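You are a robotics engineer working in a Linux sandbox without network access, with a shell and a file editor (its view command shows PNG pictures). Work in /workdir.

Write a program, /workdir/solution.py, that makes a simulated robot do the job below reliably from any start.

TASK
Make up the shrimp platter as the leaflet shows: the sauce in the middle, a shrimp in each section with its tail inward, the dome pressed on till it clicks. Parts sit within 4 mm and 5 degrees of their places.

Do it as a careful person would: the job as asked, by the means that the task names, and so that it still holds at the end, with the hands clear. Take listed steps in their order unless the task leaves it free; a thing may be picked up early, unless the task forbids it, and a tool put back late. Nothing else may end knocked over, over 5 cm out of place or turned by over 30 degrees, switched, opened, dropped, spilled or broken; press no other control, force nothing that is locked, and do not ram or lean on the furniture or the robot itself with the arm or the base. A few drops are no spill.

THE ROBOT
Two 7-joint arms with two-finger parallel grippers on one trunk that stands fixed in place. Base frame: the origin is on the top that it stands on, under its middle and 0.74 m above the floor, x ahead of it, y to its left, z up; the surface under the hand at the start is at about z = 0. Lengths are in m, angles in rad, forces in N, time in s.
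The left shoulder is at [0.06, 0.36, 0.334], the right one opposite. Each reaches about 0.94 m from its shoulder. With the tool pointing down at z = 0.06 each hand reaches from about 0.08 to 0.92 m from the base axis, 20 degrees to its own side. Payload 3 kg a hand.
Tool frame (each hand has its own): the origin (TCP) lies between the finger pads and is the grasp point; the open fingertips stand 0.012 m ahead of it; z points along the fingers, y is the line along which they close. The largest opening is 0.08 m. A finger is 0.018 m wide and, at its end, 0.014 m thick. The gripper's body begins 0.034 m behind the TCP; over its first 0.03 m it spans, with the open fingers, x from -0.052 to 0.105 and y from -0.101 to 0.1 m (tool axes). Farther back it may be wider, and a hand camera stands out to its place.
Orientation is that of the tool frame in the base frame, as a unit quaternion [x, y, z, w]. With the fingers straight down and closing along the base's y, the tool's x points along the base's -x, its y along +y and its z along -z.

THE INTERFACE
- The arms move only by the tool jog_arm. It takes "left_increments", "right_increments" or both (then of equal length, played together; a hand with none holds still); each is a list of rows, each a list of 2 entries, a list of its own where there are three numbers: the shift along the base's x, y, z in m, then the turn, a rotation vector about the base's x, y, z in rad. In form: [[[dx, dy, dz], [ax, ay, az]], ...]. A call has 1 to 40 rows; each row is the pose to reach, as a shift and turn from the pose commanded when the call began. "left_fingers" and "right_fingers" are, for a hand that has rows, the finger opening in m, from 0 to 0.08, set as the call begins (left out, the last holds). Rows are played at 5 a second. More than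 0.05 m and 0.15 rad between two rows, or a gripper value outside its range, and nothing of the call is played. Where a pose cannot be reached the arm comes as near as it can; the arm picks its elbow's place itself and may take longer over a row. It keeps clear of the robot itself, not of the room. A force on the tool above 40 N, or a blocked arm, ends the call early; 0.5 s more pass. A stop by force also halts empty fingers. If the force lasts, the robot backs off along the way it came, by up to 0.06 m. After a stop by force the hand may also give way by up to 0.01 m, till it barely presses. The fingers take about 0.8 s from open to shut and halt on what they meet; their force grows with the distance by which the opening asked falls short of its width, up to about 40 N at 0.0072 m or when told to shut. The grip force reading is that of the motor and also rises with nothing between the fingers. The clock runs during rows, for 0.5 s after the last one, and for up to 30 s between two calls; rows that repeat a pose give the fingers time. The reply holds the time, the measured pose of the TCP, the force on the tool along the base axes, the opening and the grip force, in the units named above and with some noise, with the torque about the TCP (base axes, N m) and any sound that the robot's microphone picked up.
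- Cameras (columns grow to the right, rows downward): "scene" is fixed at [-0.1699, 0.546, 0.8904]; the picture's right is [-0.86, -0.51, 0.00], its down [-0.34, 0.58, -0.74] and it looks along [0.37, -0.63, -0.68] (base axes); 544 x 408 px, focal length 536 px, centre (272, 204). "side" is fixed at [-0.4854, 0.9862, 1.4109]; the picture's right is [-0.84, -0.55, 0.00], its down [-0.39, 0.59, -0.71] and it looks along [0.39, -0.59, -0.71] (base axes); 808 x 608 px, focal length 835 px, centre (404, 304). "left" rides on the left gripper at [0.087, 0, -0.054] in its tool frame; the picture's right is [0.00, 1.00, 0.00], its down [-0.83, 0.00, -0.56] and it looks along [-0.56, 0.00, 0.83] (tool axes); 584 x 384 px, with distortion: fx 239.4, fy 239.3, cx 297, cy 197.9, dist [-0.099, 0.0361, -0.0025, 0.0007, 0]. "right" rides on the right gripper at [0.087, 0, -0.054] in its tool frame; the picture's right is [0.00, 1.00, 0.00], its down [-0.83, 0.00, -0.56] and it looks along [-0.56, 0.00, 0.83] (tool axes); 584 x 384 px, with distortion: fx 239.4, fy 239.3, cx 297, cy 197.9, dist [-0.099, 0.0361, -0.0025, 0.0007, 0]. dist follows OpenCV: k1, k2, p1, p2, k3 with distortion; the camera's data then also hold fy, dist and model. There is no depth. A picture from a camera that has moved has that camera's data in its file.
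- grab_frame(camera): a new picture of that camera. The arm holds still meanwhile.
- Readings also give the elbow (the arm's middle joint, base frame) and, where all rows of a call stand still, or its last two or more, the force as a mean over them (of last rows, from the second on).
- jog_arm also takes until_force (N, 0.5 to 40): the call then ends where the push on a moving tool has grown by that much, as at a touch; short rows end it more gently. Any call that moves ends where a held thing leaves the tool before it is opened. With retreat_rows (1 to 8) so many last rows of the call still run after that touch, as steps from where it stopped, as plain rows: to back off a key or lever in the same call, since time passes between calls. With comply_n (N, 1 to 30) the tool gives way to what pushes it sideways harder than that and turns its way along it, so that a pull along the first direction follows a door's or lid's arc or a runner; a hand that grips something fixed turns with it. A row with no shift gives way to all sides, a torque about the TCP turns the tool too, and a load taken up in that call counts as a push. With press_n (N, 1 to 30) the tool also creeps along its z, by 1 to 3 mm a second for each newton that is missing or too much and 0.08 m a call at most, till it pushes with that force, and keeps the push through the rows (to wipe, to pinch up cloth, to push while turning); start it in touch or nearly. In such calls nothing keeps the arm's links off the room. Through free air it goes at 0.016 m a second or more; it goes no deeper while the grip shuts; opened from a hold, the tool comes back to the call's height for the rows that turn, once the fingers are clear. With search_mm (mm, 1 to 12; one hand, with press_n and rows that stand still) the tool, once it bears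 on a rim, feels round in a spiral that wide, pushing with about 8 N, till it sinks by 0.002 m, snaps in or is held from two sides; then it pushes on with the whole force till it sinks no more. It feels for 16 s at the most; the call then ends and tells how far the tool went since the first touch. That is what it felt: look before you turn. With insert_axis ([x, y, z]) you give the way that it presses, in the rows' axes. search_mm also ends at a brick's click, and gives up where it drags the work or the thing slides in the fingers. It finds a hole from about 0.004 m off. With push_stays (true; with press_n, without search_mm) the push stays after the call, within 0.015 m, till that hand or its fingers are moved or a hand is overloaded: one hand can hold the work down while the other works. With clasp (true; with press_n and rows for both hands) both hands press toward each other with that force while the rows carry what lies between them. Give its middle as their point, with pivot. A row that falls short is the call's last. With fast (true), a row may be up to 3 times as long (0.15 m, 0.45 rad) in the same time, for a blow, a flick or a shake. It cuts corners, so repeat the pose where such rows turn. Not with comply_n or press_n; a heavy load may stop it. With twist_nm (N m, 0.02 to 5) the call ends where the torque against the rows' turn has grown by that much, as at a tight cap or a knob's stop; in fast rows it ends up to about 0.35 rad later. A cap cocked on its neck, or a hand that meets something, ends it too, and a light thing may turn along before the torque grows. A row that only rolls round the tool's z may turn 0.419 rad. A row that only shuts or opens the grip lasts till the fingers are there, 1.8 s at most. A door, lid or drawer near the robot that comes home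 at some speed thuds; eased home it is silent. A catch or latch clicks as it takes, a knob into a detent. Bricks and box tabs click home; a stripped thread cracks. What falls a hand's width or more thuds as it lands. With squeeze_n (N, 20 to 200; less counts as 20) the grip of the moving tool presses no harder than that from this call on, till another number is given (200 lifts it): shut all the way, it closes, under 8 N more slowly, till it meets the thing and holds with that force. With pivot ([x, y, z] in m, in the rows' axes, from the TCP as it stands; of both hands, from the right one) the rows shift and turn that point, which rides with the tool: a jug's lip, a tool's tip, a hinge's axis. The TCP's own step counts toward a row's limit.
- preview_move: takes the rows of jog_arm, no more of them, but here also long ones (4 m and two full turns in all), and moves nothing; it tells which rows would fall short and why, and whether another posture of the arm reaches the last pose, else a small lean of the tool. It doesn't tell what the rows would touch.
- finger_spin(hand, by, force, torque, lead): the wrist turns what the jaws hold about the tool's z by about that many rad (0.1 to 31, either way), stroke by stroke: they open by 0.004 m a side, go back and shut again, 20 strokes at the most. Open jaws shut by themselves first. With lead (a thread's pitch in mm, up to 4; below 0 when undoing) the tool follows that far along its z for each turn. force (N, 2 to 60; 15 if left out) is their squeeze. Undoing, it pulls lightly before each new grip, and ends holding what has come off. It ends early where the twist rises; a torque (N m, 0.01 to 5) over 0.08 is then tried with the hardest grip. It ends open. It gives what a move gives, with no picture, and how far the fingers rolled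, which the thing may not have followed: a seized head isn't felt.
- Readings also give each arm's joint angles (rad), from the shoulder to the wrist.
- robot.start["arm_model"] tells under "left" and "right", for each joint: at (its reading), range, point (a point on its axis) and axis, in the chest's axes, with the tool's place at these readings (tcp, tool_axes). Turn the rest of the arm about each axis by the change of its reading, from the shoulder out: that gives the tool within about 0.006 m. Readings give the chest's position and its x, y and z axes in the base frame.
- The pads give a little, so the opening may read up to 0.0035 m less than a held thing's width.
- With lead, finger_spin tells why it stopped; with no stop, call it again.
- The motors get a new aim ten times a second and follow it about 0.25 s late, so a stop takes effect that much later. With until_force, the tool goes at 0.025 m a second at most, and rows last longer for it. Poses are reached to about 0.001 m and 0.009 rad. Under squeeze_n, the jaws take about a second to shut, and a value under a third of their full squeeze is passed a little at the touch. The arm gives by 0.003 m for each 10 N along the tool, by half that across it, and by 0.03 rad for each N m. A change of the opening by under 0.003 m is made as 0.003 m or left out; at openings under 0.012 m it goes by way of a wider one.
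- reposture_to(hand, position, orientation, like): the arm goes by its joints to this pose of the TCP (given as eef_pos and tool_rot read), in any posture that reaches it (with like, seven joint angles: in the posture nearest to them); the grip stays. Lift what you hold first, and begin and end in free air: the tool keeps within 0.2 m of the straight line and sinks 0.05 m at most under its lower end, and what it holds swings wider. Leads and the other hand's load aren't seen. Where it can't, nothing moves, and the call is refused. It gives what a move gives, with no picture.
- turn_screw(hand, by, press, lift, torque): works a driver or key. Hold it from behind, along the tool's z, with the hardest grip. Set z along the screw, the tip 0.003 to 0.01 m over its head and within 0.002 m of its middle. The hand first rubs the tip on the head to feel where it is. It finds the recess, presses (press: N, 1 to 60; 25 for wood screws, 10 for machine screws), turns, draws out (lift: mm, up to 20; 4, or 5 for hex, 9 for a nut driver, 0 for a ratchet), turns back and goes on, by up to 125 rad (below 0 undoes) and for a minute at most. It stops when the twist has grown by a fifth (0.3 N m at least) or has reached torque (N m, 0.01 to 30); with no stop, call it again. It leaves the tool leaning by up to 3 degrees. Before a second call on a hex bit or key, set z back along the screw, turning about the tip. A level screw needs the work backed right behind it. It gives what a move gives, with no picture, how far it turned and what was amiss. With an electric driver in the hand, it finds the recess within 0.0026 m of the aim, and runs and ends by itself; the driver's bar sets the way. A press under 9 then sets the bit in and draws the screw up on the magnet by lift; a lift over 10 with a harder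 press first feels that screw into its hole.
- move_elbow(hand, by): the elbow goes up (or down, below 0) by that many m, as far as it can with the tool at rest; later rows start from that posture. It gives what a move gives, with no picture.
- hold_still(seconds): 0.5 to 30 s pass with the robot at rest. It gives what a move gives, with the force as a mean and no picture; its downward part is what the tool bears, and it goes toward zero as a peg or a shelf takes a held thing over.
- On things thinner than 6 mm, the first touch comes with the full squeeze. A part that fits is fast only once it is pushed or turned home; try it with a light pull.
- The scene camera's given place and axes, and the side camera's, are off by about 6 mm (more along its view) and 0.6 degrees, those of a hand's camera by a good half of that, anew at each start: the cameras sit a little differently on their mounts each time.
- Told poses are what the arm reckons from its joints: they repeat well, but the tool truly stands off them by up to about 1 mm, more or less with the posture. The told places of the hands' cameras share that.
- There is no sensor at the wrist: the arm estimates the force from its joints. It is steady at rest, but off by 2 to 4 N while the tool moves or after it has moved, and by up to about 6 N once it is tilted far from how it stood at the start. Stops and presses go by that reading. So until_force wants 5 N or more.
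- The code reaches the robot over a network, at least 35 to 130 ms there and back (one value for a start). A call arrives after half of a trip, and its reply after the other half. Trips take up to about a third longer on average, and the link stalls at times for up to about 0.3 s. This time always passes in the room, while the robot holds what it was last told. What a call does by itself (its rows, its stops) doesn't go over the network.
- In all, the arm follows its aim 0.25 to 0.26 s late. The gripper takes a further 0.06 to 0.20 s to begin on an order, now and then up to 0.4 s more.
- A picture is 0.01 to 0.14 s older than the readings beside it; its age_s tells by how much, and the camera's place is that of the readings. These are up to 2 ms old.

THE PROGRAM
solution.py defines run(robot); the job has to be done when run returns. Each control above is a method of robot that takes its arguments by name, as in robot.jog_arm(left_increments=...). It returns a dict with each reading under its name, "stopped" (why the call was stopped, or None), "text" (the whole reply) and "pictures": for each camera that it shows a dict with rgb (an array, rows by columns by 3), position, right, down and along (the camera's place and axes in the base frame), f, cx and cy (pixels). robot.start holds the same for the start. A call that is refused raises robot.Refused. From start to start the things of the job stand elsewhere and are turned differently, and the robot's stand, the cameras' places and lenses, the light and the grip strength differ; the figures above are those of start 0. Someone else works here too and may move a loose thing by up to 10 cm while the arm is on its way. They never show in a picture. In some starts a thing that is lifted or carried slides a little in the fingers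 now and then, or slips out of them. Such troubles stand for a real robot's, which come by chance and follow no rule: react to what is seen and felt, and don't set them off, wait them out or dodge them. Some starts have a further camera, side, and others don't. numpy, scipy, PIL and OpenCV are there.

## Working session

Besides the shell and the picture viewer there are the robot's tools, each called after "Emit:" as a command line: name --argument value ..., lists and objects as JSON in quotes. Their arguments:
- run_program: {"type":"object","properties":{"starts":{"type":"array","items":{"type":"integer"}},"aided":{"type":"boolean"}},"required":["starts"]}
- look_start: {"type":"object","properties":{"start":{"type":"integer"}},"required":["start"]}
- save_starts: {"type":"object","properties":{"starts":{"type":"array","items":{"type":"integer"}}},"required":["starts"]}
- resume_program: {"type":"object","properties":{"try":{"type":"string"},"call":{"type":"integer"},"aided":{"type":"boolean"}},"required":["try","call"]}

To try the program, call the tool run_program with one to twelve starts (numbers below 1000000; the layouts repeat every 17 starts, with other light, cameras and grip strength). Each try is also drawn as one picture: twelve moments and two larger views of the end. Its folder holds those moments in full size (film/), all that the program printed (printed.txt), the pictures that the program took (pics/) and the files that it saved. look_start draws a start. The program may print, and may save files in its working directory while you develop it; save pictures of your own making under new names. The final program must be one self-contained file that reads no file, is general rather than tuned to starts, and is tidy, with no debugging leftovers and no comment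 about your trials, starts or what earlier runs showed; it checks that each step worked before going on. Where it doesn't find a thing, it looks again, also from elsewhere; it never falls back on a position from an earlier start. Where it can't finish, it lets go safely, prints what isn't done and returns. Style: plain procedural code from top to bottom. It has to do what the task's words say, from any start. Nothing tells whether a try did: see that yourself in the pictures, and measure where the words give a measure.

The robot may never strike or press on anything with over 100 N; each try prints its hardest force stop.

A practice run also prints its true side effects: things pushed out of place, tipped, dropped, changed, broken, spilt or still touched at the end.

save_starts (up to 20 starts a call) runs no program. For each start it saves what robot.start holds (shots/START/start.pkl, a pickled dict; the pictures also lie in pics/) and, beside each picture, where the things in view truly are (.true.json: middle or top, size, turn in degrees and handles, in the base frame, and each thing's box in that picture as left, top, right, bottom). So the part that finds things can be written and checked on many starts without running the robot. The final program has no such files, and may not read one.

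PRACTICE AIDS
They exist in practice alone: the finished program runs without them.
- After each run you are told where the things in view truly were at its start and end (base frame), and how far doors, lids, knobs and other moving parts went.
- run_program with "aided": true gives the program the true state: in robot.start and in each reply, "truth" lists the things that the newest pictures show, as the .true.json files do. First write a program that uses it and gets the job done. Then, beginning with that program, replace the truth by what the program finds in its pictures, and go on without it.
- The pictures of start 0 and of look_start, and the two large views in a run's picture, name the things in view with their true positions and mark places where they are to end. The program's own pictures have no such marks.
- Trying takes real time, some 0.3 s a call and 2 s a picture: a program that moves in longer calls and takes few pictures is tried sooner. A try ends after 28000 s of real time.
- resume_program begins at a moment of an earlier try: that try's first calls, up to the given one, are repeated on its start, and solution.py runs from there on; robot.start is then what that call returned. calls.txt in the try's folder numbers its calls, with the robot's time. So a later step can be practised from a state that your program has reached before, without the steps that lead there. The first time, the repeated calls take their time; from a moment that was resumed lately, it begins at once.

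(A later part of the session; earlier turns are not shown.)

```bash
cd /workdir/dev && wc -l p*.py dbg.py && cat mk.sh && cat p0_head.py p1_arm.py p2_move.py
```

```text
   26 p0_head.py
  176 p1_arm.py
  151 p2_move.py
  193 p3_see.py
  195 p4_find.py
  192 p5_things.py
  242 p6_grip.py
  293 p7_job.py
   25 plan.py
   50 plat.py
   26 plat2.py
   25 probe.py
  117 dbg.py
 1711 total
#!/bin/bash
cd /workdir/dev; ./build.sh p0_head.py p1_arm.py p2_move.py p3_see.py p4_find.py p5_things.py p6_grip.py p7_job.py "$@"
"""Makes up the shrimp platter: the sauce cup, then eight shrimps, then the dome.

Everything is found with the hand cameras. Lengths are in m, angles in rad, in the base frame.
"""
from types import SimpleNamespace

import cv2
import numpy as np
from numpy.linalg import norm
from scipy import ndimage
from scipy.optimize import least_squares
from scipy.spatial.distance import cdist
from scipy.spatial.transform import Rotation


ROUNDS = 15  # how often the table is looked over before the job is given up


class Trouble(Exception):
    """A step didn't work; the caller looks again and tries anew."""


class OutOfReach(Trouble):
    """No hand can get at a thing as it lies now."""


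# ---------------------------------------------------------------- the arms

SIDE = {'left': 1, 'right': -1}
OTHER = {'left': 'right', 'right': 'left'}
UP = np.array([0.0, 0.0, 1.0])
LIMITS = np.array([[-2.862, 2.862], [-1.728, 1.728], [-2.862, 2.862], [0.55, 3.037],
                   [-2.862, 2.862], [-0.576, 3.124], [-3.648, 2.077]])
LINKS = np.array([[0, 0, 0], [0, 0, 0], [0.0825, 0, 0.316], [-0.0825, 0, 0.384],
                  [0, 0, 0], [-0.088, 0, 0.107], [0, 0, 0.1]])
PARKED = np.array([[turn, -0.45, 0, 1.6, 0, 2.3, 0] for turn in (-0.8, -1.4, -0.2, -2.0, -2.6, 0.3)])
CAMERA_ON_TOOL = np.array([0.087, 0, -0.054])


def chain(first, last, count):
    return np.linspace(first, last, count).tolist()


# Balls (x, y, z, radius) that stand for the seven links, each in the frame that link_frames gives.
LINK_BALLS = [
    chain([0, -0.075, 0, 0.056], [0, 0.075, 0, 0.056], 3),
    chain([0, 0, 0.1, 0.058], [0, 0, 0.25, 0.056], 3),
    chain([0, -0.06, 0, 0.053], [0, 0.06, 0, 0.053], 3),
    chain([0, 0, -0.3, 0.056], [0, 0, -0.21, 0.055], 2),
    chain([0, 0.055, -0.15, 0.04], [0, 0.08, 0, 0.047], 4) + [[0, 0, 0, 0.05]],
    chain([0, 0, -0.15, 0.046], [0, 0, -0.035, 0.046], 4),
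    chain([0, -0.072, -0.066, 0.034], [0, 0.072, -0.066, 0.034], 5)
    + [[0.082, 0, -0.06, 0.026], [0.045, 0, -0.08, 0.025], [-0.032, 0, -0.056, 0.019]]
    + [ball for s in (-1, 1) for ball in ([0, 0.06 * s, -0.12, 0.025], [0, 0.036 * s, 0, 0.011])]]
BALLS = np.concatenate(LINK_BALLS)
LINK_OF_BALL = np.repeat(np.arange(7), [len(balls) for balls in LINK_BALLS])
IS_FINGER = (LINK_OF_BALL == 6) & (BALLS[:, 2] == 0)
# The same for what doesn't move: the mast with its bracket, and the columns under the shoulders.
STAND_BALLS = np.array(
    [[0, 0, 0.02, 0.05]] + chain([0.035, 0, 0.095, 0.026], [-0.07, 0, 0.095, 0.026], 4)
    + chain([-0.005, 0, 0.14, 0.028], [-0.17, 0, 0.9, 0.028], 16)
    + [ball for y in (-0.36, 0.36) for ball in chain([0.06, y, 0.16, 0.062], [0.06, y, 0.28, 0.06], 4)])


def about(axis, angle):
    """Rotation matrices about a base axis, one for each angle."""
    angle = np.asarray(angle, float)
    i, j = {'x': (1, 2), 'y': (2, 0), 'z': (0, 1)}[axis]
    matrix = np.zeros(angle.shape + (3, 3)) + np.eye(3)
    matrix[..., i, i] = matrix[..., j, j] = np.cos(angle)
    matrix[..., j, i], matrix[..., i, j] = np.sin(angle), -np.sin(angle)
    return matrix


def wrap(angle, period=2 * np.pi):
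    return (angle + period / 2) % period - period / 2


def pointing_down(yaw, pitch=0.0, roll=0.0):
    """The tool's axes with the fingers down; a pitch above 0 swings them away from the camera."""
    return about('z', yaw) @ about('y', np.pi - pitch) @ about('x', roll)


def shoulder(hand):
    return np.array([0.06, 0.36 * SIDE[hand], 0.334])


def link_frames(hand, q):
    """Place and axes after each joint, for one posture or many; the last is the tool's."""
    p, R, frames = shoulder(hand), np.eye(3), []
    for k, axis in enumerate('zyzyzyz'):
        R = R @ about(axis, q[..., k] * (-SIDE[hand] if axis == 'z' else 1))
        p = p + R @ LINKS[k]
        frames.append((p, R))
    return frames


def postures(hand, p, R):
    """The joint angles that put the tool at this pose, sampled along the last joint."""
    last = np.arange(*LIMITS[6], 0.02)
    q7, branch = np.tile(last, 4), np.repeat(np.arange(4), len(last))
    flange = R @ about('z', SIDE[hand] * q7)
    reach = p - flange @ (LINKS[5] + LINKS[6]) - shoulder(hand)
    upper, fore = norm(LINKS[2:4], axis=1)
    with np.errstate(invalid='ignore', divide='ignore'):
        q4 = np.arccos(((reach ** 2).sum(1) - upper ** 2 - fore ** 2) / (2 * upper * fore)) + 0.467
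        at_elbow = about('y', -q4) @ LINKS[2] + LINKS[3]
        at_wrist = np.einsum('nij,ni->nj', flange, reach)
        q5 = np.arcsin(-at_wrist[:, 1] / at_elbow[:, 0])
        q5 = np.where(branch % 2, np.sign(q5) * np.pi - q5, q5)
        q6 = np.arctan2(at_elbow[:, 0] * np.cos(q5), at_elbow[:, 2]) - np.arctan2(at_wrist[:, 0], at_wrist[:, 2])
        q6 = wrap(q6 - 2) + 2
        arm = flange @ about('y', -q6) @ about('z', -q5) @ about('y', -q4)
        s = np.where(branch // 2, -1, 1)
        q = np.c_[np.arctan2(s * arm[:, 1, 2], s * arm[:, 0, 2]), s * np.arccos(arm[:, 2, 2]),
                  np.arctan2(s * arm[:, 2, 1], -s * arm[:, 2, 0]), q4, q5, q6, q7]
    q[:, 0:5:2] *= -SIDE[hand]
    return q[((q > LIMITS[:, 0]) & (q < LIMITS[:, 1])).all(1)]


def ball_places(hand, q):
    """Where an arm's balls are, for one posture or many; the left arm is the mirror image of the right."""
    local = BALLS[:, :3] * [1, -SIDE[hand], 1]
    return np.concatenate([p[..., None, :] + local[LINK_OF_BALL == k] @ np.swapaxes(R, -1, -2)
                           for k, (p, R) in enumerate(link_frames(hand, q))], -2)


def gap_to(P, balls):
    """How far the outer links of an arm stay from some balls; P holds the arm's own (postures, balls, 3)."""
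    outer = LINK_OF_BALL >= 2
    gaps = (cdist(P[:, outer].reshape(-1, 3), balls[:, :3]) - balls[:, 3]).min(1)
    return (gaps.reshape(len(P), -1) - BALLS[outer, 3]).min(1)


def arm_balls(hand, q=None):
    """An arm with the room that the other leaves round it; with no posture it is a column: it can be turned aside."""
    if q is None:
        return np.array(chain([*shoulder(hand), 0.1], [*shoulder(hand)[:2], 0.7, 0.11], 5))
    return np.c_[ball_places(hand, q), BALLS[:, 3] + 0.03]


def beside_feet(P):
    """How far points stay from the arms' feet, as seen from above."""
    return np.hypot(P[..., 0] - np.clip(P[..., 0], 0.03, 0.065), abs(P[..., 1]) - 0.36) - 0.103


def robot_gap(hand, P, other_q=None):
    """How far an arm stays from the stand, the other arm, the arms' feet and itself."""
    radius, outer = BALLS[:, 3], LINK_OF_BALL >= 2
    gap = gap_to(P, np.r_[STAND_BALLS, arm_balls(OTHER[hand], other_q)])
    beside = beside_feet(P[:, outer])
    feet = np.where(P[:, outer, 2] > 0.145, np.hypot(np.maximum(beside, 0), P[:, outer, 2] - 0.145), beside)
    gap = np.minimum(gap, (feet - radius[outer]).min(1))
    for a, b, room in ((LINK_OF_BALL >= 4, LINK_OF_BALL <= 1, 0.025), (LINK_OF_BALL == 6, LINK_OF_BALL == 3, 0)):
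        apart = norm(P[:, a, None] - P[:, None, b], axis=3) - radius[a, None] - radius[b]
        gap = np.minimum(gap, apart.min((1, 2)) - room)
    return gap


def room_gap(job, P):
    """How far points stay from the leaning leaflet, and from the window and its sill behind it."""
    local = (P - job.leaflet.foot) @ about('z', job.leaflet.yaw)
    face = -0.866 * local[..., 0] + 0.5 * local[..., 2]
    beside = np.maximum(abs(local[..., 1]) - job.leaflet.half_width, local[..., 2] - 0.27)
    window = job.leaflet.foot[0] + 0.16 - P[..., 0]
    sill = np.maximum(window - 0.03, P[..., 2] - 0.145)
    return np.minimum(np.maximum(face, beside), np.minimum(window, sill))


def strain(job, hand, Q):
    """The cost of postures: it grows near a joint's end and near anything the arm could meet."""
    P = ball_places(hand, Q)
    robot = robot_gap(hand, P)
    room = (np.minimum(room_gap(job, P), P[..., 2] + IS_FINGER) - BALLS[:, 3]).min(1)
    slack = np.minimum(Q - LIMITS[:, 0], LIMITS[:, 1] - Q).min(1)
    cost = 1.0 * abs(Q[:, 4]) + 0.15 * abs(Q[:, 2]) + 0.1 * abs(Q[:, 0]) + 1.0 * (Q[:, 1] > 1.3)
    for gap, comfortable in ((robot, 0.04), (robot, 0.012), (room, 0.03), (slack, 0.2)):
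        cost += 4 * np.clip(1 - gap / comfortable, 0, None) ** 2
    return np.where((robot > 0.001) & (room > 0.004) & (slack > 0.03), cost, np.inf)


def easiest_posture(job, hand, p, R, near=None):
    """The cost and the joint angles of the easiest posture for a pose; the cost is inf if there is none."""
    Q = postures(hand, p, R)
    if near is not None:
        Q = Q[abs(Q - near).max(1) < 0.8]
    if not len(Q):
        return np.inf, None
    Q = Q[::max(1, len(Q) // 40)]
    cost = strain(job, hand, Q) + (0 if near is None else 2 * norm(Q - near, axis=1))
    return cost.min(), Q[cost.argmin()] if cost.min() < np.inf else None


def approach_posture(job, hand, p, R, back):
    """The same for a pose that is come to in a straight line; the posture is that of the line's start."""
    cost, q = easiest_posture(job, hand, p, R)
    if cost < np.inf:
        more, q = easiest_posture(job, hand, p + back, R, q)
        cost += 0.3 * more
    return cost, q


# ---------------------------------------------------------------- moving

def command(job, control, **arguments):
    job.now = getattr(job.robot, control)(**arguments)
    return job.now


def joints(job, hand):
    return np.array(job.now[hand + '_joint angles'])


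def tool_pose(job, hand):
    return np.array(job.now[hand + '_eef_pos']), Rotation.from_quat(job.now[hand + '_tool_rot']).as_matrix()


def rows_to(job, hand, p, R, step):
    here, axes = tool_pose(job, hand)
    shift, turn = p - here, Rotation.from_matrix(R @ axes.T).as_rotvec()
    count = int(np.clip(np.ceil(max(norm(shift) / step, norm(turn) / 0.1)), 1, 40))
    return {hand + '_increments': [[(shift * k / count).tolist(), (turn * k / count).tolist()]
                                   for k in range(1, count + 1)]}


def still_rows(hand, count):
    return {hand + '_increments': [[[0, 0, 0], [0, 0, 0]]] * count}


def slide(job, hand, p, R, step=0.02, opening=None, **options):
    """Moves the tool in a straight line and returns by how much it fell short."""
    if opening is not None:
        options[hand + '_fingers'] = float(opening)
    command(job, 'jog_arm', **rows_to(job, hand, p, R, step), **options)
    return norm(tool_pose(job, hand)[0] - p)


def feel_down(job, hand, p, R):
    """Goes the last of the way slowly and eases off at a touch; returns by how much it fell short."""
    short = slide(job, hand, p, R, step=0.0015, until_force=5)
    if job.now['stopped']:
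        command(job, 'jog_arm', **{hand + '_increments': [[[0, 0, 0.0005], [0, 0, 0]]]})
    return short


def in_reach(job, hand, p, R):
    return 'fall short' not in job.robot.preview_move(**rows_to(job, hand, p, R, 0.01))['text']


def set_fingers(job, hand, opening):
    """Opens or shuts the fingers with the arm at rest, and returns the gap that they come to."""
    for _ in range(2):
        if not command(job, 'jog_arm', **still_rows(hand, 2), **{hand + '_fingers': float(opening)})['stopped']:
            break
    return job.now[hand + '_finger_gap']


def way_gaps(job, hand, Q):
    """For postures along a way: the gaps to the robot, and to the room with what stands on the table."""
    P = ball_places(hand, Q)
    gap = np.minimum(room_gap(job, P), P[..., 2] - 0.045)
    if job.dome is not None:
        gap = np.minimum(gap, np.maximum(norm(P[..., :2] - job.dome.pose[:2], axis=2) - 0.13, P[..., 2] - 0.1))
    return robot_gap(hand, P, joints(job, OTHER[hand])), (gap - BALLS[:, 3] - 0.01 * IS_FINGER).min(1)


def way_is_free(job, hand, a, b):
    """Whether the joints can turn evenly from a to b; near the ends the arm may be as tight as it is there."""
    Q = np.linspace(a, b, int(abs(b - a).max() / 0.04) + 3)
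    gone, to_go = norm(Q - a, axis=1), norm(Q - b, axis=1)
    for gap in way_gaps(job, hand, Q):
        least = np.minimum(np.minimum(gap[0] + 0.02 * gone, gap[-1] + 0.02 * to_go) - 0.004, 0.02)
        if (gap < least).any():
            return False
    return True


def find_way(job, hand, goal):
    """The postures to pass through, ending with the goal."""
    start = joints(job, hand)
    if way_is_free(job, hand, start, goal):
        return [goal]
    for spread in (0.1, 0.2, 0.3, 0.45, 0.6, 0.9):
        vias = start + (goal - start) * job.random.random((150, 1)) + spread * job.random.standard_normal((150, 7))
        vias = np.clip(vias, LIMITS[:, 0] + 0.1, LIMITS[:, 1] - 0.1)
        vias = vias[np.minimum(*way_gaps(job, hand, vias)) > 0.03]
        for via in vias[np.argsort(norm(vias - start, axis=1) + norm(vias - goal, axis=1))]:
            if way_is_free(job, hand, start, via) and way_is_free(job, hand, via, goal):
                return [via, goal]
    raise Trouble('no free way for the arm')


def turn_joints(job, hand, q, halvings=6):
    """Turns the joints evenly to q, in legs short enough to keep to that way; tight bits go in straight lines."""
    start = joints(job, hand)
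    p, R = link_frames(hand, q)[-1]
    if abs(q - start)[:6].max() < 1.3:
        try:
            command(job, 'reposture_to', hand=hand, position=p.tolist(),
                    orientation=Rotation.from_matrix(R).as_quat().tolist(), like=q.tolist())
        except job.robot.Refused:
            pass
        else:
            if job.now['stopped']:
                raise Trouble(job.now['stopped'])
            return
    here, axes = tool_pose(job, hand)
    if norm(p - here) < 0.08 and Rotation.from_matrix(R @ axes.T).magnitude() < 0.4 and abs(q - start).max() < 1:
        if slide(job, hand, p, R) > 0.02:
            raise Trouble('the arm is blocked')
    elif halvings:
        turn_joints(job, hand, (start + q) / 2, halvings - 1)
        turn_joints(job, hand, q, halvings - 1)
    else:
        raise Trouble('the arm does not come to its posture')


def swing(job, hand, goal):
    for q in find_way(job, hand, goal):
        turn_joints(job, hand, q)


def make_room(job, hand, way):
    """Parks the other arm where it leaves the most room for these postures."""
    other = OTHER[hand]
    P = ball_places(hand, np.array([joints(job, hand), *way]))
    gaps = np.array([gap_to(P, arm_balls(other, parked)) for parked in PARKED])
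    room = np.minimum(gaps[:, 0], 0.02) + np.minimum(gaps[:, 1:].min(1), 0.07)
    there = abs(PARKED - joints(job, other)).max(1) < 0.2
    best = np.argmax(room + 0.004 * there - 0.0001 * np.arange(len(PARKED)))
    if not (there[best] or (gaps[there, 1:] > 0.015).all(1).any()):
        swing(job, other, PARKED[best])


def travel(job, hand, q):
    make_room(job, hand, [q])
    swing(job, hand, q)


def go_to(job, hand, p, R, q, opening=None):
    """Brings the tool to a pose in free air; q is a posture at or near that pose."""
    if abs(q - joints(job, hand)).max() > 0.3:
        travel(job, hand, q)
    if slide(job, hand, p, R, opening=opening) > 0.008 or job.now['stopped']:
        raise Trouble(job.now['stopped'] or 'the arm falls short')


def draw_back(job, hand, by):
    """Moves the tool back along its fingers."""
    p, R = tool_pose(job, hand)
    slide(job, hand, p - by * R[:, 2], R, step=0.012)
```

```bash
cd /workdir/dev && cat p5_things.py p6_grip.py
```

```text
# ---------------------------------------------------------------- the things and their places

def grips(use, holds, pitches, follows=(0.26,), tilt=0, flips=(0, np.pi)):
    """Ways to take a thing. A hold is the point between the pads (mm, in the thing's axes), the direction in which
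    they close (degrees), the opening to come with and the width there (mm), and its cost."""
    return [SimpleNamespace(use=use, point=np.array([x, y, z]) / 1000, opening=opening / 1000, width=width / 1000,
                            axes=about('z', np.radians(direction - 90)) @ about('x', tilt) @ pointing_down(flip),
                            pitch=np.radians(pitch), follow=follow, clearance=-0.001 if tilt else 0.002,
                            cost=cost + abs(pitch) / 12)
            for x, y, z, direction, opening, width, cost in holds
            for flip in flips for pitch in pitches for follow in follows]


def shrimp_grips(use, side):
    """With one finger in its hollow a shrimp is held exactly, and there is room to let go in a section.

    To take it off the platter the hand tilts, so that the outer finger gets over the rib. Holds on its head or over
    its length only fetch it from where that can't be done; out of a corner, the shut fingers drag it.
    """
    mirror = np.array([1, side, 1, side, 1, 1, 1])
    hollow, over_rib = mirror * [[(-3.5, 7, 7, 95, 30, 20, 0)], [(-3.5, 7, 7, 95, 27, 20, 1.5)]]
    others = mirror * [(18, -14, 7, 0, 31, 21, 5.3), (18, -11, 7, 15, 31, 21, 5), (19, -10, 7, 30, 32, 23, 5),
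                       (21, -9, 7, 45, 33, 24.5, 5.5), (19, -4, 7, 60, 35, 27, 5.5), (2, -6, 7, 150, 70, 53, 5),
                       (4, -4, 7, 135, 68, 51, 5.5), (1, -7, 7, 165, 70, 53, 6), (0, -6, 7, 180, 70, 55, 7)]
    hooks = mirror * [(-10, -6.5, 18.5, 0, 0, 0, 5), (-8, -10, 18.5, 15, 0, 0, 5), (-11, -3, 18.5, -15, 0, 0, 5)]
    return (grips(use, hollow, (0, -8, 8, -16, 16), (0.26, 0.12, 0)) + grips(use, over_rib, (0, -12, 12), [0.3], 0.1)
            + grips('fetch', hollow, (-24, 24, -36), (0.26, 0))
            + grips('fetch', others, (0, -12, 12, -24, 24, -36), (0.26, 0))
            + grips('drag', hooks, [30], [0], flips=[np.pi * (side < 0)]))


def columns_of(shape):
    return np.c_[shape.rings.mean(1)[:, :2], shape.rings[..., 2].max(1), np.full(len(shape.rings), 0.01)]


# For each kind: how it is spotted and fitted, the lean up to which it counts as level, the height at which it is
# carried, by how much the fingers are asked to squeeze it, its upright columns (x, y, top, radius), and its grips.
A_SHRIMP = SimpleNamespace(
    name='shrimp', side=1, spot=spot_shrimps, shapes=[SHRIMP], free=FREE, level=0.16, radius=0.034, middle=0.008,
    carried=0.052, squeeze=0.0035, columns=columns_of(SHRIMP), grips=shrimp_grips('place', 1))
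AN_UPTURNED_SHRIMP = SimpleNamespace(**{**vars(A_SHRIMP), **dict(
    side=-1, shapes=[UPTURNED], level=0, columns=columns_of(UPTURNED),
    grips=shrimp_grips('fetch', -1) + grips('turn', [(18, 14, 7, 0, 31, 21, -2)], (25, 20), flips=[0]))})
A_CUP = SimpleNamespace(
    name='sauce cup', spot=spot_cup, shapes=[CUP_LID], free=ROUND, level=0.06, radius=0.04, middle=0.018,
    carried=0.036, squeeze=0.004, columns=np.array([[0, 0, 0.038, 0.03]]),
    grips=grips('place', [(0, 0, 21.5, turn, 76, 55, 0) for turn in range(0, 180, 20)], (0, -15, 15, -30)))
A_DOME = SimpleNamespace(
    name='dome', spot=spot_dome, shapes=[DOME_RIM, DOME_KNOB], free=ROUND, level=0.02, radius=0.135, middle=0.042,
    carried=0.055, squeeze=0.008, columns=np.array([[0, 0, 0.066, 0.132], [0, 0, 0.086, 0.018]]),
    grips=grips('place', [(0, 0, 71, turn, 56, 28, 0) for turn in range(0, 180, 30)], (0, -8, -16, 8)))


def things(job):
    return [job.cup, job.dome] + job.shrimps


def middle(thing):
    return placed(thing.pose, thing.kind.middle * UP)


def sections(job):
    """The poses in which the shrimps are to lie: head outward, tail inward."""
    return [level_pose(job.platter[:3] + about('z', yaw) @ [0.0865, 0.002, 0], 0.007, yaw)
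            for yaw in job.platter[3] + np.arange(8) * np.pi / 4]


def off_centre(job, thing):
    return norm(middle(thing)[:2] - job.platter[:2])


def cup_is_in(job):
    return off_centre(job, job.cup) < 0.0028 and lean_of(job.cup.pose) < 0.06 and job.cup.pose[2] < 0.011


def shrimp_is_in(job, shrimp):
    return shrimp.measured and shrimp.kind is A_SHRIMP and lean_of(shrimp.pose) < 0.07 and any(
        norm(middle(shrimp)[:2] - place[:2]) < 0.0025 and abs(wrap(shrimp.pose[3] - place[3])) < 0.055
        for place in sections(job))


def free_sections(job, shrimp):
    return [place for place in sections(job)
            if all(norm(other.pose[:2] - place[:2]) > 0.045 for other in job.shrimps if other is not shrimp)]


def ground(job, xy, without):
    """The height of what lies at these places, leaving out one thing."""
    local = xy - job.platter[:2]
    radius = norm(local, axis=-1)
    rib = abs(wrap(np.arctan2(local[..., 1], local[..., 0]) - job.platter[3] - np.pi / 8, np.pi / 4)) * radius < 0.003
    height = np.select([radius < 0.027, radius < 0.034, radius < 0.115, radius < 0.122, radius < 0.136],
                       [0.007, 0.02, 0.007 + 0.006 * rib, 0.024, 0.014], 0.008 * on_board(job.board, xy, 0.002))
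    for thing in things(job):
        if thing is not without:
            for top, width in zip(placed(thing.pose, thing.kind.columns[:, :3]), thing.kind.columns[:, 3]):
                height = np.maximum(height, top[2] * (norm(xy - top[:2], axis=-1) < width))
    return height


def fit_thing(job, pictures, thing, guess):
    """Fits a thing's outline from a guess: share, kind and pose. One that lies level is set on what is under it."""
    kind = guess.kind
    pose, share = fit(pictures, kind.shapes, guess.pose, kind.free, (12, 8, 5, 3, 2))
    under = ground(job, placed(pose, kind.columns[:, :3])[:, :2], thing)
    rest = under[abs(under - pose[2]).argmin()]
    if lean_of(pose) < kind.level * (1 if np.ptp(under) == 0 else 0.5) and abs(rest - pose[2]) < 0.004:
        flat = [entry for entry in kind.free if entry in FLAT]
        pose, share = fit(pictures, kind.shapes, level_pose(pose, rest, pose[3]), flat, (4, 2))
    return share * (-0.008 < pose[2] < under.max() + 0.015 + 0.03 * (kind is A_DOME) and lean_of(pose) < 1), kind, pose


def locate(job, pictures, thing):
    """Finds a thing anew in close pictures, where it was or near by."""
    found = [fit_thing(job, pictures, thing, thing)]
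    if found[0][0] < 0.78:
        cells = grid(thing.pose[:2], [0.11 + thing.kind.radius] * 2, TABLE_CELL)
        others = [other for other in job.shrimps + [job.cup] if other is not thing and thing.kind.name == 'shrimp']
        found += [fit_thing(job, pictures, thing, guess) for guess in thing.kind.spot(job, pictures, cells)
                  if all(norm((guess.pose - other.pose)[:2]) > 0.022 for other in others)]
    share, kind, pose = max(found, key=lambda entry: entry[0])
    thing.measured = share > 0.63
    if not thing.measured:
        raise Trouble(f'the {kind.name} is not where it was seen')
    thing.kind, thing.pose = kind, pose


def locate_platter(job, pictures):
    """Checks that the platter still stands where it did; views from several sides refine its place."""
    pose, share = fit(pictures, [PLATTER], job.platter, ACROSS, (5, 3, 2))
    if share < 0.3 or norm(pose[:2] - job.platter[:2]) > 0.006:
        raise Trouble('the platter is not where it was seen')
    if len(pictures) > 1:
        job.platter = pose


def look_at_platter(job, hand):
    toward = np.arctan2(*(job.platter[:3] - shoulder(hand))[1::-1])
    pictures = []
    for turn, pitch, height in ((-1.4, -0.35, 0.25), (0, -0.45, 0.21), (1.4, -0.35, 0.25)):
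        camera = job.platter[:3] + about('z', toward + turn) @ [-0.015 - 0.12 * height, 0, height]
        pictures += look_from(job, hand, camera, toward + turn, pitch)
    return pictures


def check_platter(job, pictures):
    """Measures the platter and all that lies on it; a shrimp that is hidden under another is left for later."""
    if not pictures:
        raise Trouble('no view of the platter can be had')
    locate_platter(job, pictures)
    job.platter[3] = section_angle(pictures, job.platter)
    for thing in things(job):
        try:
            if off_centre(job, thing) < 0.13:
                locate(job, pictures, thing)
        except Trouble:
            if thing.kind.name != 'shrimp':
                raise


def look_over_table(job):
    """Finds the leaflet and the dome in wide views, which it returns; each time it looks from other places."""
    pictures = []
    for hand, side in SIDE.items():
        for x, y, z, yaw, pitch in ((0.38, 0.1, 0.45, 0, -0.35), (0.36, 0.44, 0.45, 0, -0.35), (0.2, 0.15, 0.4, -0.5, -0.6)):
            change = job.random.uniform(-1, 1, 4) * [0.03, 0.05, 0.02, 0.3] * (job.looks > 0)
            pictures += look_from(job, hand, [x, y * side, z] + change[:3], yaw * side + change[3], pitch)
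    job.looks += 1
    job.leaflet = find_leaflet(job, pictures) or job.leaflet
    domes = spot_dome(job, pictures, TABLE)
    if not domes:
        raise Trouble('the dome is not seen')
    job.dome = domes[0]
    return pictures


def find_the_rest(job, pictures):
    """Finds the platter, the board, the cup and the shrimps."""
    job.platter = spot_platter(job, pictures)
    job.board = find_board(job, pictures) or job.board
    cups = spot_cup(job, pictures, TABLE)
    if not (cups and job.board):
        raise Trouble('the sauce cup or the cutting board is not seen')
    job.cup = cups[0]
    close = look_at_platter(job, 'right') + look_at_platter(job, 'left')
    job.platter = calibrate(job, pictures + close, job.platter)
    job.shrimps = [shrimp for shrimp in spot_shrimps(job, pictures, TABLE, max(0.55, 0.8 - 0.04 * job.looks))
                   if norm((shrimp.pose - job.cup.pose)[:2]) > 0.03][:8]
    job.clutter = find_clutter(job, pictures)
    check_platter(job, close)


# ---------------------------------------------------------------- taking and setting down

def cluttered(job, xy):
    return pixels(job.clutter.astype(np.float32), ((xy - TABLE[0, 0]) / TABLE_CELL)[None, :, ::-1])[0] > 0.5


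def hand_points(grip):
    """Points on the underside of the hand, in its axes: first those of the fingertips, then the others."""
    tips = [[x, s * y, 0.012] for s in (-1, 1) for x in np.linspace(-0.009, 0.009, 5)
            for y in np.linspace(grip.width / 2, grip.opening / 2 + 0.014, 7)]
    flanks = [[x, s * (grip.opening / 2 + out), z] for s in (-1, 1) for x in (-0.01, 0.01)
              for out, z in ((0.018, 0), (0.026, -0.012))]
    body = [[x, y, -0.034] for x in (-0.02, 0.02) for y in np.linspace(-0.1, 0.1, 11)]
    body += [[x, y, -0.037] for x in (-0.05, 0.06, 0.08, 0.1) for y in (-0.02, 0, 0.02)]
    return np.array(tips), np.array(flanks + body)


def tool_for(pose, grip):
    """The tool's pose for a grip on a thing at this pose; it follows the thing's lean, sideways only so far."""
    axes = axes_of(pose) @ grip.axes
    roll = np.arctan(axes[2, 1] / axes[2, 2])
    axes = axes @ about('x', np.clip(roll, -grip.follow, grip.follow) - roll) @ about('y', -grip.pitch)
    return placed(pose, grip.point) - 0.0085 * axes[:, 2], axes


def rise_for(job, thing, points, clearance):
    """By how much points must be raised to clear all but one thing."""
    return max(0, (ground(job, points[:, :2], thing) + clearance - points[:, 2]).max())


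def grip_place(job, thing, grip):
    """The tool's pose for a grip, raised off what lies under it, and what the grip costs there."""
    p, R = tool_for(thing.pose, grip)
    tips, body = (p + points @ R.T for points in hand_points(grip))
    rise = rise_for(job, thing, tips, grip.clearance)
    if rise > 0.008 or rise_for(job, thing, body, 0.003) > rise:
        return p, R, np.inf
    low = np.r_[tips, body][np.r_[tips, body][:, 2] < 0.038]
    askew = abs((R.T @ axes_of(thing.pose) @ grip.axes)[1, 2])
    cost = grip.cost + 600 * rise + 20 * (rise > 0.004) + 400 * askew * grip.width
    return p + rise * UP, R, cost + 4 * cluttered(job, np.r_[low[:, :2], [p[:2]]]).any()


def doubt(tried, hand, p, R):
    """A cost for a grip that is like those which were tried before."""
    return sum(1 + 2 * (hand == hand0 and np.trace(R0.T @ R) > 2.99)
               for hand0, p0, R0 in tried if norm(p - p0) < 0.012 and abs(R[:, 1] @ R0[:, 1]) > 0.98)


def choose_grip(job, thing, onward, tried):
    """The easiest hand, grip and posture to take a thing with; onward tells what it costs to go on from there."""
    options = sorted(((*grip_place(job, thing, grip), grip) for grip in thing.kind.grips), key=lambda option: option[2])
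    least, best = np.inf, None
    for p, R, cost, grip in options:
        if cost >= least:
            break
        for hand in SIDE:
            effort, q = approach_posture(job, hand, p, R, -0.07 * R[:, 2])
            total = cost + effort + doubt(tried, hand, p, R)
            if total < least:
                total += 0.1 * abs(q - joints(job, hand)).max() + onward(hand, grip, q)
                if total < least:
                    least, best = total, (hand, grip, q)
    if best is None:
        job.tried = tried + [(None, thing.pose[:3], np.eye(3))] * 3
        raise OutOfReach(f'no hand can get at the {thing.kind.name}')
    return best


def shift_of(kind, pose, earlier):
    return norm(placed(pose, kind.columns[:, :3]) - placed(earlier, kind.columns[:, :3]), axis=1).max()


def come_over(job, thing, onward):
    """Brings a hand over a thing, till two looks in a row agree on how it lies."""
    tried, pictures, changed = job.tried, [], True
    for _ in range(8):
        if changed:
            hand, grip, q = choose_grip(job, thing, onward, tried)
        p, R, cost = grip_place(job, thing, grip)
        job.tried = tried + [(hand, p, R)]
        go_to(job, hand, p - (0.07 if changed else 0.045) * R[:, 2], R, q if changed else joints(job, hand), grip.opening)
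        kind, earlier, close = thing.kind, thing.pose, not changed
        pictures.append(take_picture(job, hand))
        locate(job, pictures[-1:], thing)
        if thing.kind is not kind or norm((thing.pose - earlier)[:2]) > 0.006:
            pictures = pictures[-1:]
        elif len(pictures) > 1 and lean_of(thing.pose) + lean_of(earlier) > 0:
            locate(job, pictures[-4:], thing)
        changed = (thing.kind is not kind or shift_of(kind, thing.pose, earlier) > 0.009 or norm((thing.pose - earlier)[4:]) > 0.1
                   or grip_place(job, thing, grip)[2] > cost + 2)
        if close and not changed and len(pictures) > 1:
            return hand, grip
    raise Trouble(f'the {thing.kind.name} does not lie still')


def pinch(job, hand, grip, squeeze):
    """Shuts the fingers by a little more than the thing lets them; returns the opening asked, or None if it's not there."""
    for narrower in (0, 0.0031, 0.0062)[:1 if grip.use == 'place' else 3]:
        asked = grip.width - squeeze - narrower
        if set_fingers(job, hand, asked) - asked > 0.45 * squeeze:
            return asked
    return None


def drag_way(shrimp):
    return 0.055 * shrimp.kind.side * about('z', shrimp.pose[3])[:, 1]


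def drag(job, hand, shrimp):
    """Pulls a shrimp along the table with the fingertips that dip into its hollow."""
    p, R = tool_pose(job, hand)
    slide(job, hand, p + drag_way(shrimp), R, step=0.004, until_force=8)
    shrimp.pose = level_pose(shrimp.pose[:3] + 0.85 * (tool_pose(job, hand)[0] - p), *shrimp.pose[2:4])


def take(job, thing, onward):
    """Grips a thing where it lies."""
    for _ in range(4):
        hand, grip = come_over(job, thing, onward)
        p, R, _ = grip_place(job, thing, grip)
        if not in_reach(job, hand, p, R):
            continue
        slide(job, hand, p - 0.018 * R[:, 2], R, step=0.005, until_force=8)
        if not job.now['stopped'] and feel_down(job, hand, p, R) < 0.003:
            if grip.use == 'drag':
                drag(job, hand, thing)
            elif asked := pinch(job, hand, grip, thing.kind.squeeze):
                job.held = SimpleNamespace(thing=thing, hand=hand, grip=grip, asked=asked, taken=(p, R),
                                           gap=job.now[hand + '_finger_gap'], inside=(tool_pose(job, hand), thing.pose))
                return job.held
            else:
                set_fingers(job, hand, grip.opening)
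        draw_back(job, hand, 0.05)
    raise Trouble(f'the {thing.kind.name} could not be gripped')


def follow_hold(job, picture=None):
    """Checks the hold and sets the held thing's pose from the tool's, and from a picture: it may have slid."""
    held, kind = job.held, job.held.thing.kind
    if job.now[held.hand + '_finger_gap'] - held.asked < 0.3 * (held.gap - held.asked):
        job.held = None
        raise Trouble(f'the {kind.name} has slipped out of the fingers')
    (p0, R0), pose = held.inside
    p, R = tool_pose(job, held.hand)
    axes = R @ R0.T @ axes_of(pose)
    lean = np.cross(UP, axes[:, 2]) / np.sinc(np.arccos(min(axes[2, 2], 1)) / np.pi)
    level = Rotation.from_rotvec(-lean).as_matrix() @ axes
    pose = np.r_[p + R @ R0.T @ (pose[:3] - p0), np.arctan2(level[1, 0], level[0, 0]), lean[:2]]
    if picture is not None:
        seen, share = fit([picture], kind.shapes[:1], pose, kind.free, (16, 10, 6, 3, 2))
        if share > 0.7 and shift_of(kind, seen, pose) > 0.0025:
            pose = seen
    held.thing.pose, held.inside = pose, ((p, R), pose)


def lift(job):
    (p, R), thing = job.held.taken, job.held.thing
    back = 0.2 * UP - 0.8 * R[:, 2]
    slide(job, job.held.hand, p + back / back[2] * max(0.02, thing.kind.carried - thing.pose[2]), R, step=0.008)
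    follow_hold(job)


def level_way(job, hand, q, goal, axes, radius):
    """The cost and the postures of a low, even way to a pose of the tool, for a load of this radius."""
    p, R = link_frames(hand, q)[-1]
    turn = axes @ R.T
    yaw = np.arctan2(turn[1, 0] - turn[0, 1], turn[0, 0] + turn[1, 1])
    rest = Rotation.from_matrix(R.T @ about('z', -yaw) @ axes).as_rotvec()
    best = (np.inf, None)
    for bend in (0, 0.15, -0.15, 0.3, -0.3):
        for turn in (yaw, yaw - 2 * np.pi * np.sign(yaw)):
            parts = np.linspace(0, 1, int(max(norm(goal - p) / 0.06, abs(turn) / 0.4, norm(rest) / 0.2)) + 2)[1:, None]
            points = p + parts * (goal - p) + bend * np.sin(np.pi * parts) * np.cross(UP, goal - p)
            way = [q]
            for (part,), point in zip(parts, points):
                between = about('z', turn * part) @ R @ Rotation.from_rotvec(rest * part).as_matrix()
                way.append(easiest_posture(job, hand, point, between, way[-1])[1])
                if way[-1] is None:
                    break
            else:
                gap = np.minimum(beside_feet(points), room_gap(job, points * [1, 1, 0] + 0.04 * UP)).min() - radius
                cost = strain(job, hand, np.array(way[1:])).mean() + 0.1 * abs(turn) + 200 * max(0.015 - gap, 0)
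                if cost < best[0]:
                    best = cost, way[1:]
        if best[0] < 1:
            break
    return best


def carry(job, p, R, q):
    """Carries the held thing low and gently; if there is no such way, the arm swings to the posture q."""
    held = job.held
    way = level_way(job, held.hand, joints(job, held.hand), p, R, held.thing.kind.radius)[1]
    if way:
        make_room(job, held.hand, way)
        for q in way:
            turn_joints(job, held.hand, q)
            follow_hold(job)
    elif q is None:
        raise Trouble(f'there is no way to carry the {held.thing.kind.name}')
    go_to(job, held.hand, p, R, joints(job, held.hand) if way else q)
    follow_hold(job)


def carry_over(job, place, q):
    held = job.held
    carry(job, *tool_for(level_pose(place, held.thing.kind.carried, place[3]), held.grip), q)


def look_at_load(job):
    """Over the platter: checks its place and the load; the fingers hide too much of a shrimp to measure it."""
    picture = take_picture(job, job.held.hand)
    follow_hold(job, None if job.held.thing.kind is A_SHRIMP else picture)
    locate_platter(job, [picture])


def tool_to_place(job, place):
    """The tool's pose that brings the held thing to a place, or as low over it as the fingertips allow."""
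    held = job.held
    p, R = tool_pose(job, held.hand)
    turn = axes_of(place) @ axes_of(held.thing.pose).T
    p, R = place[:3] + turn @ (p - held.thing.pose[:3]), turn @ R
    return p + rise_for(job, held.thing, p + hand_points(held.grip)[0] @ R.T, 0.001) * UP, R


def lower(job, p, R):
    """Lowers the held thing till it is at the pose or touches close over it."""
    hand = job.held.hand
    slide(job, hand, p + 0.015 * UP, R, step=0.006, until_force=8)
    for _ in range(2):
        follow_hold(job)
        if feel_down(job, hand, p, R) < 0.008:
            return follow_hold(job)
    raise Trouble(f'something is in the way of the {job.held.thing.kind.name}')


def release(job, opening):
    hand = job.held.hand
    set_fingers(job, hand, opening)
    job.held = None
    draw_back(job, hand, 0.06)
```

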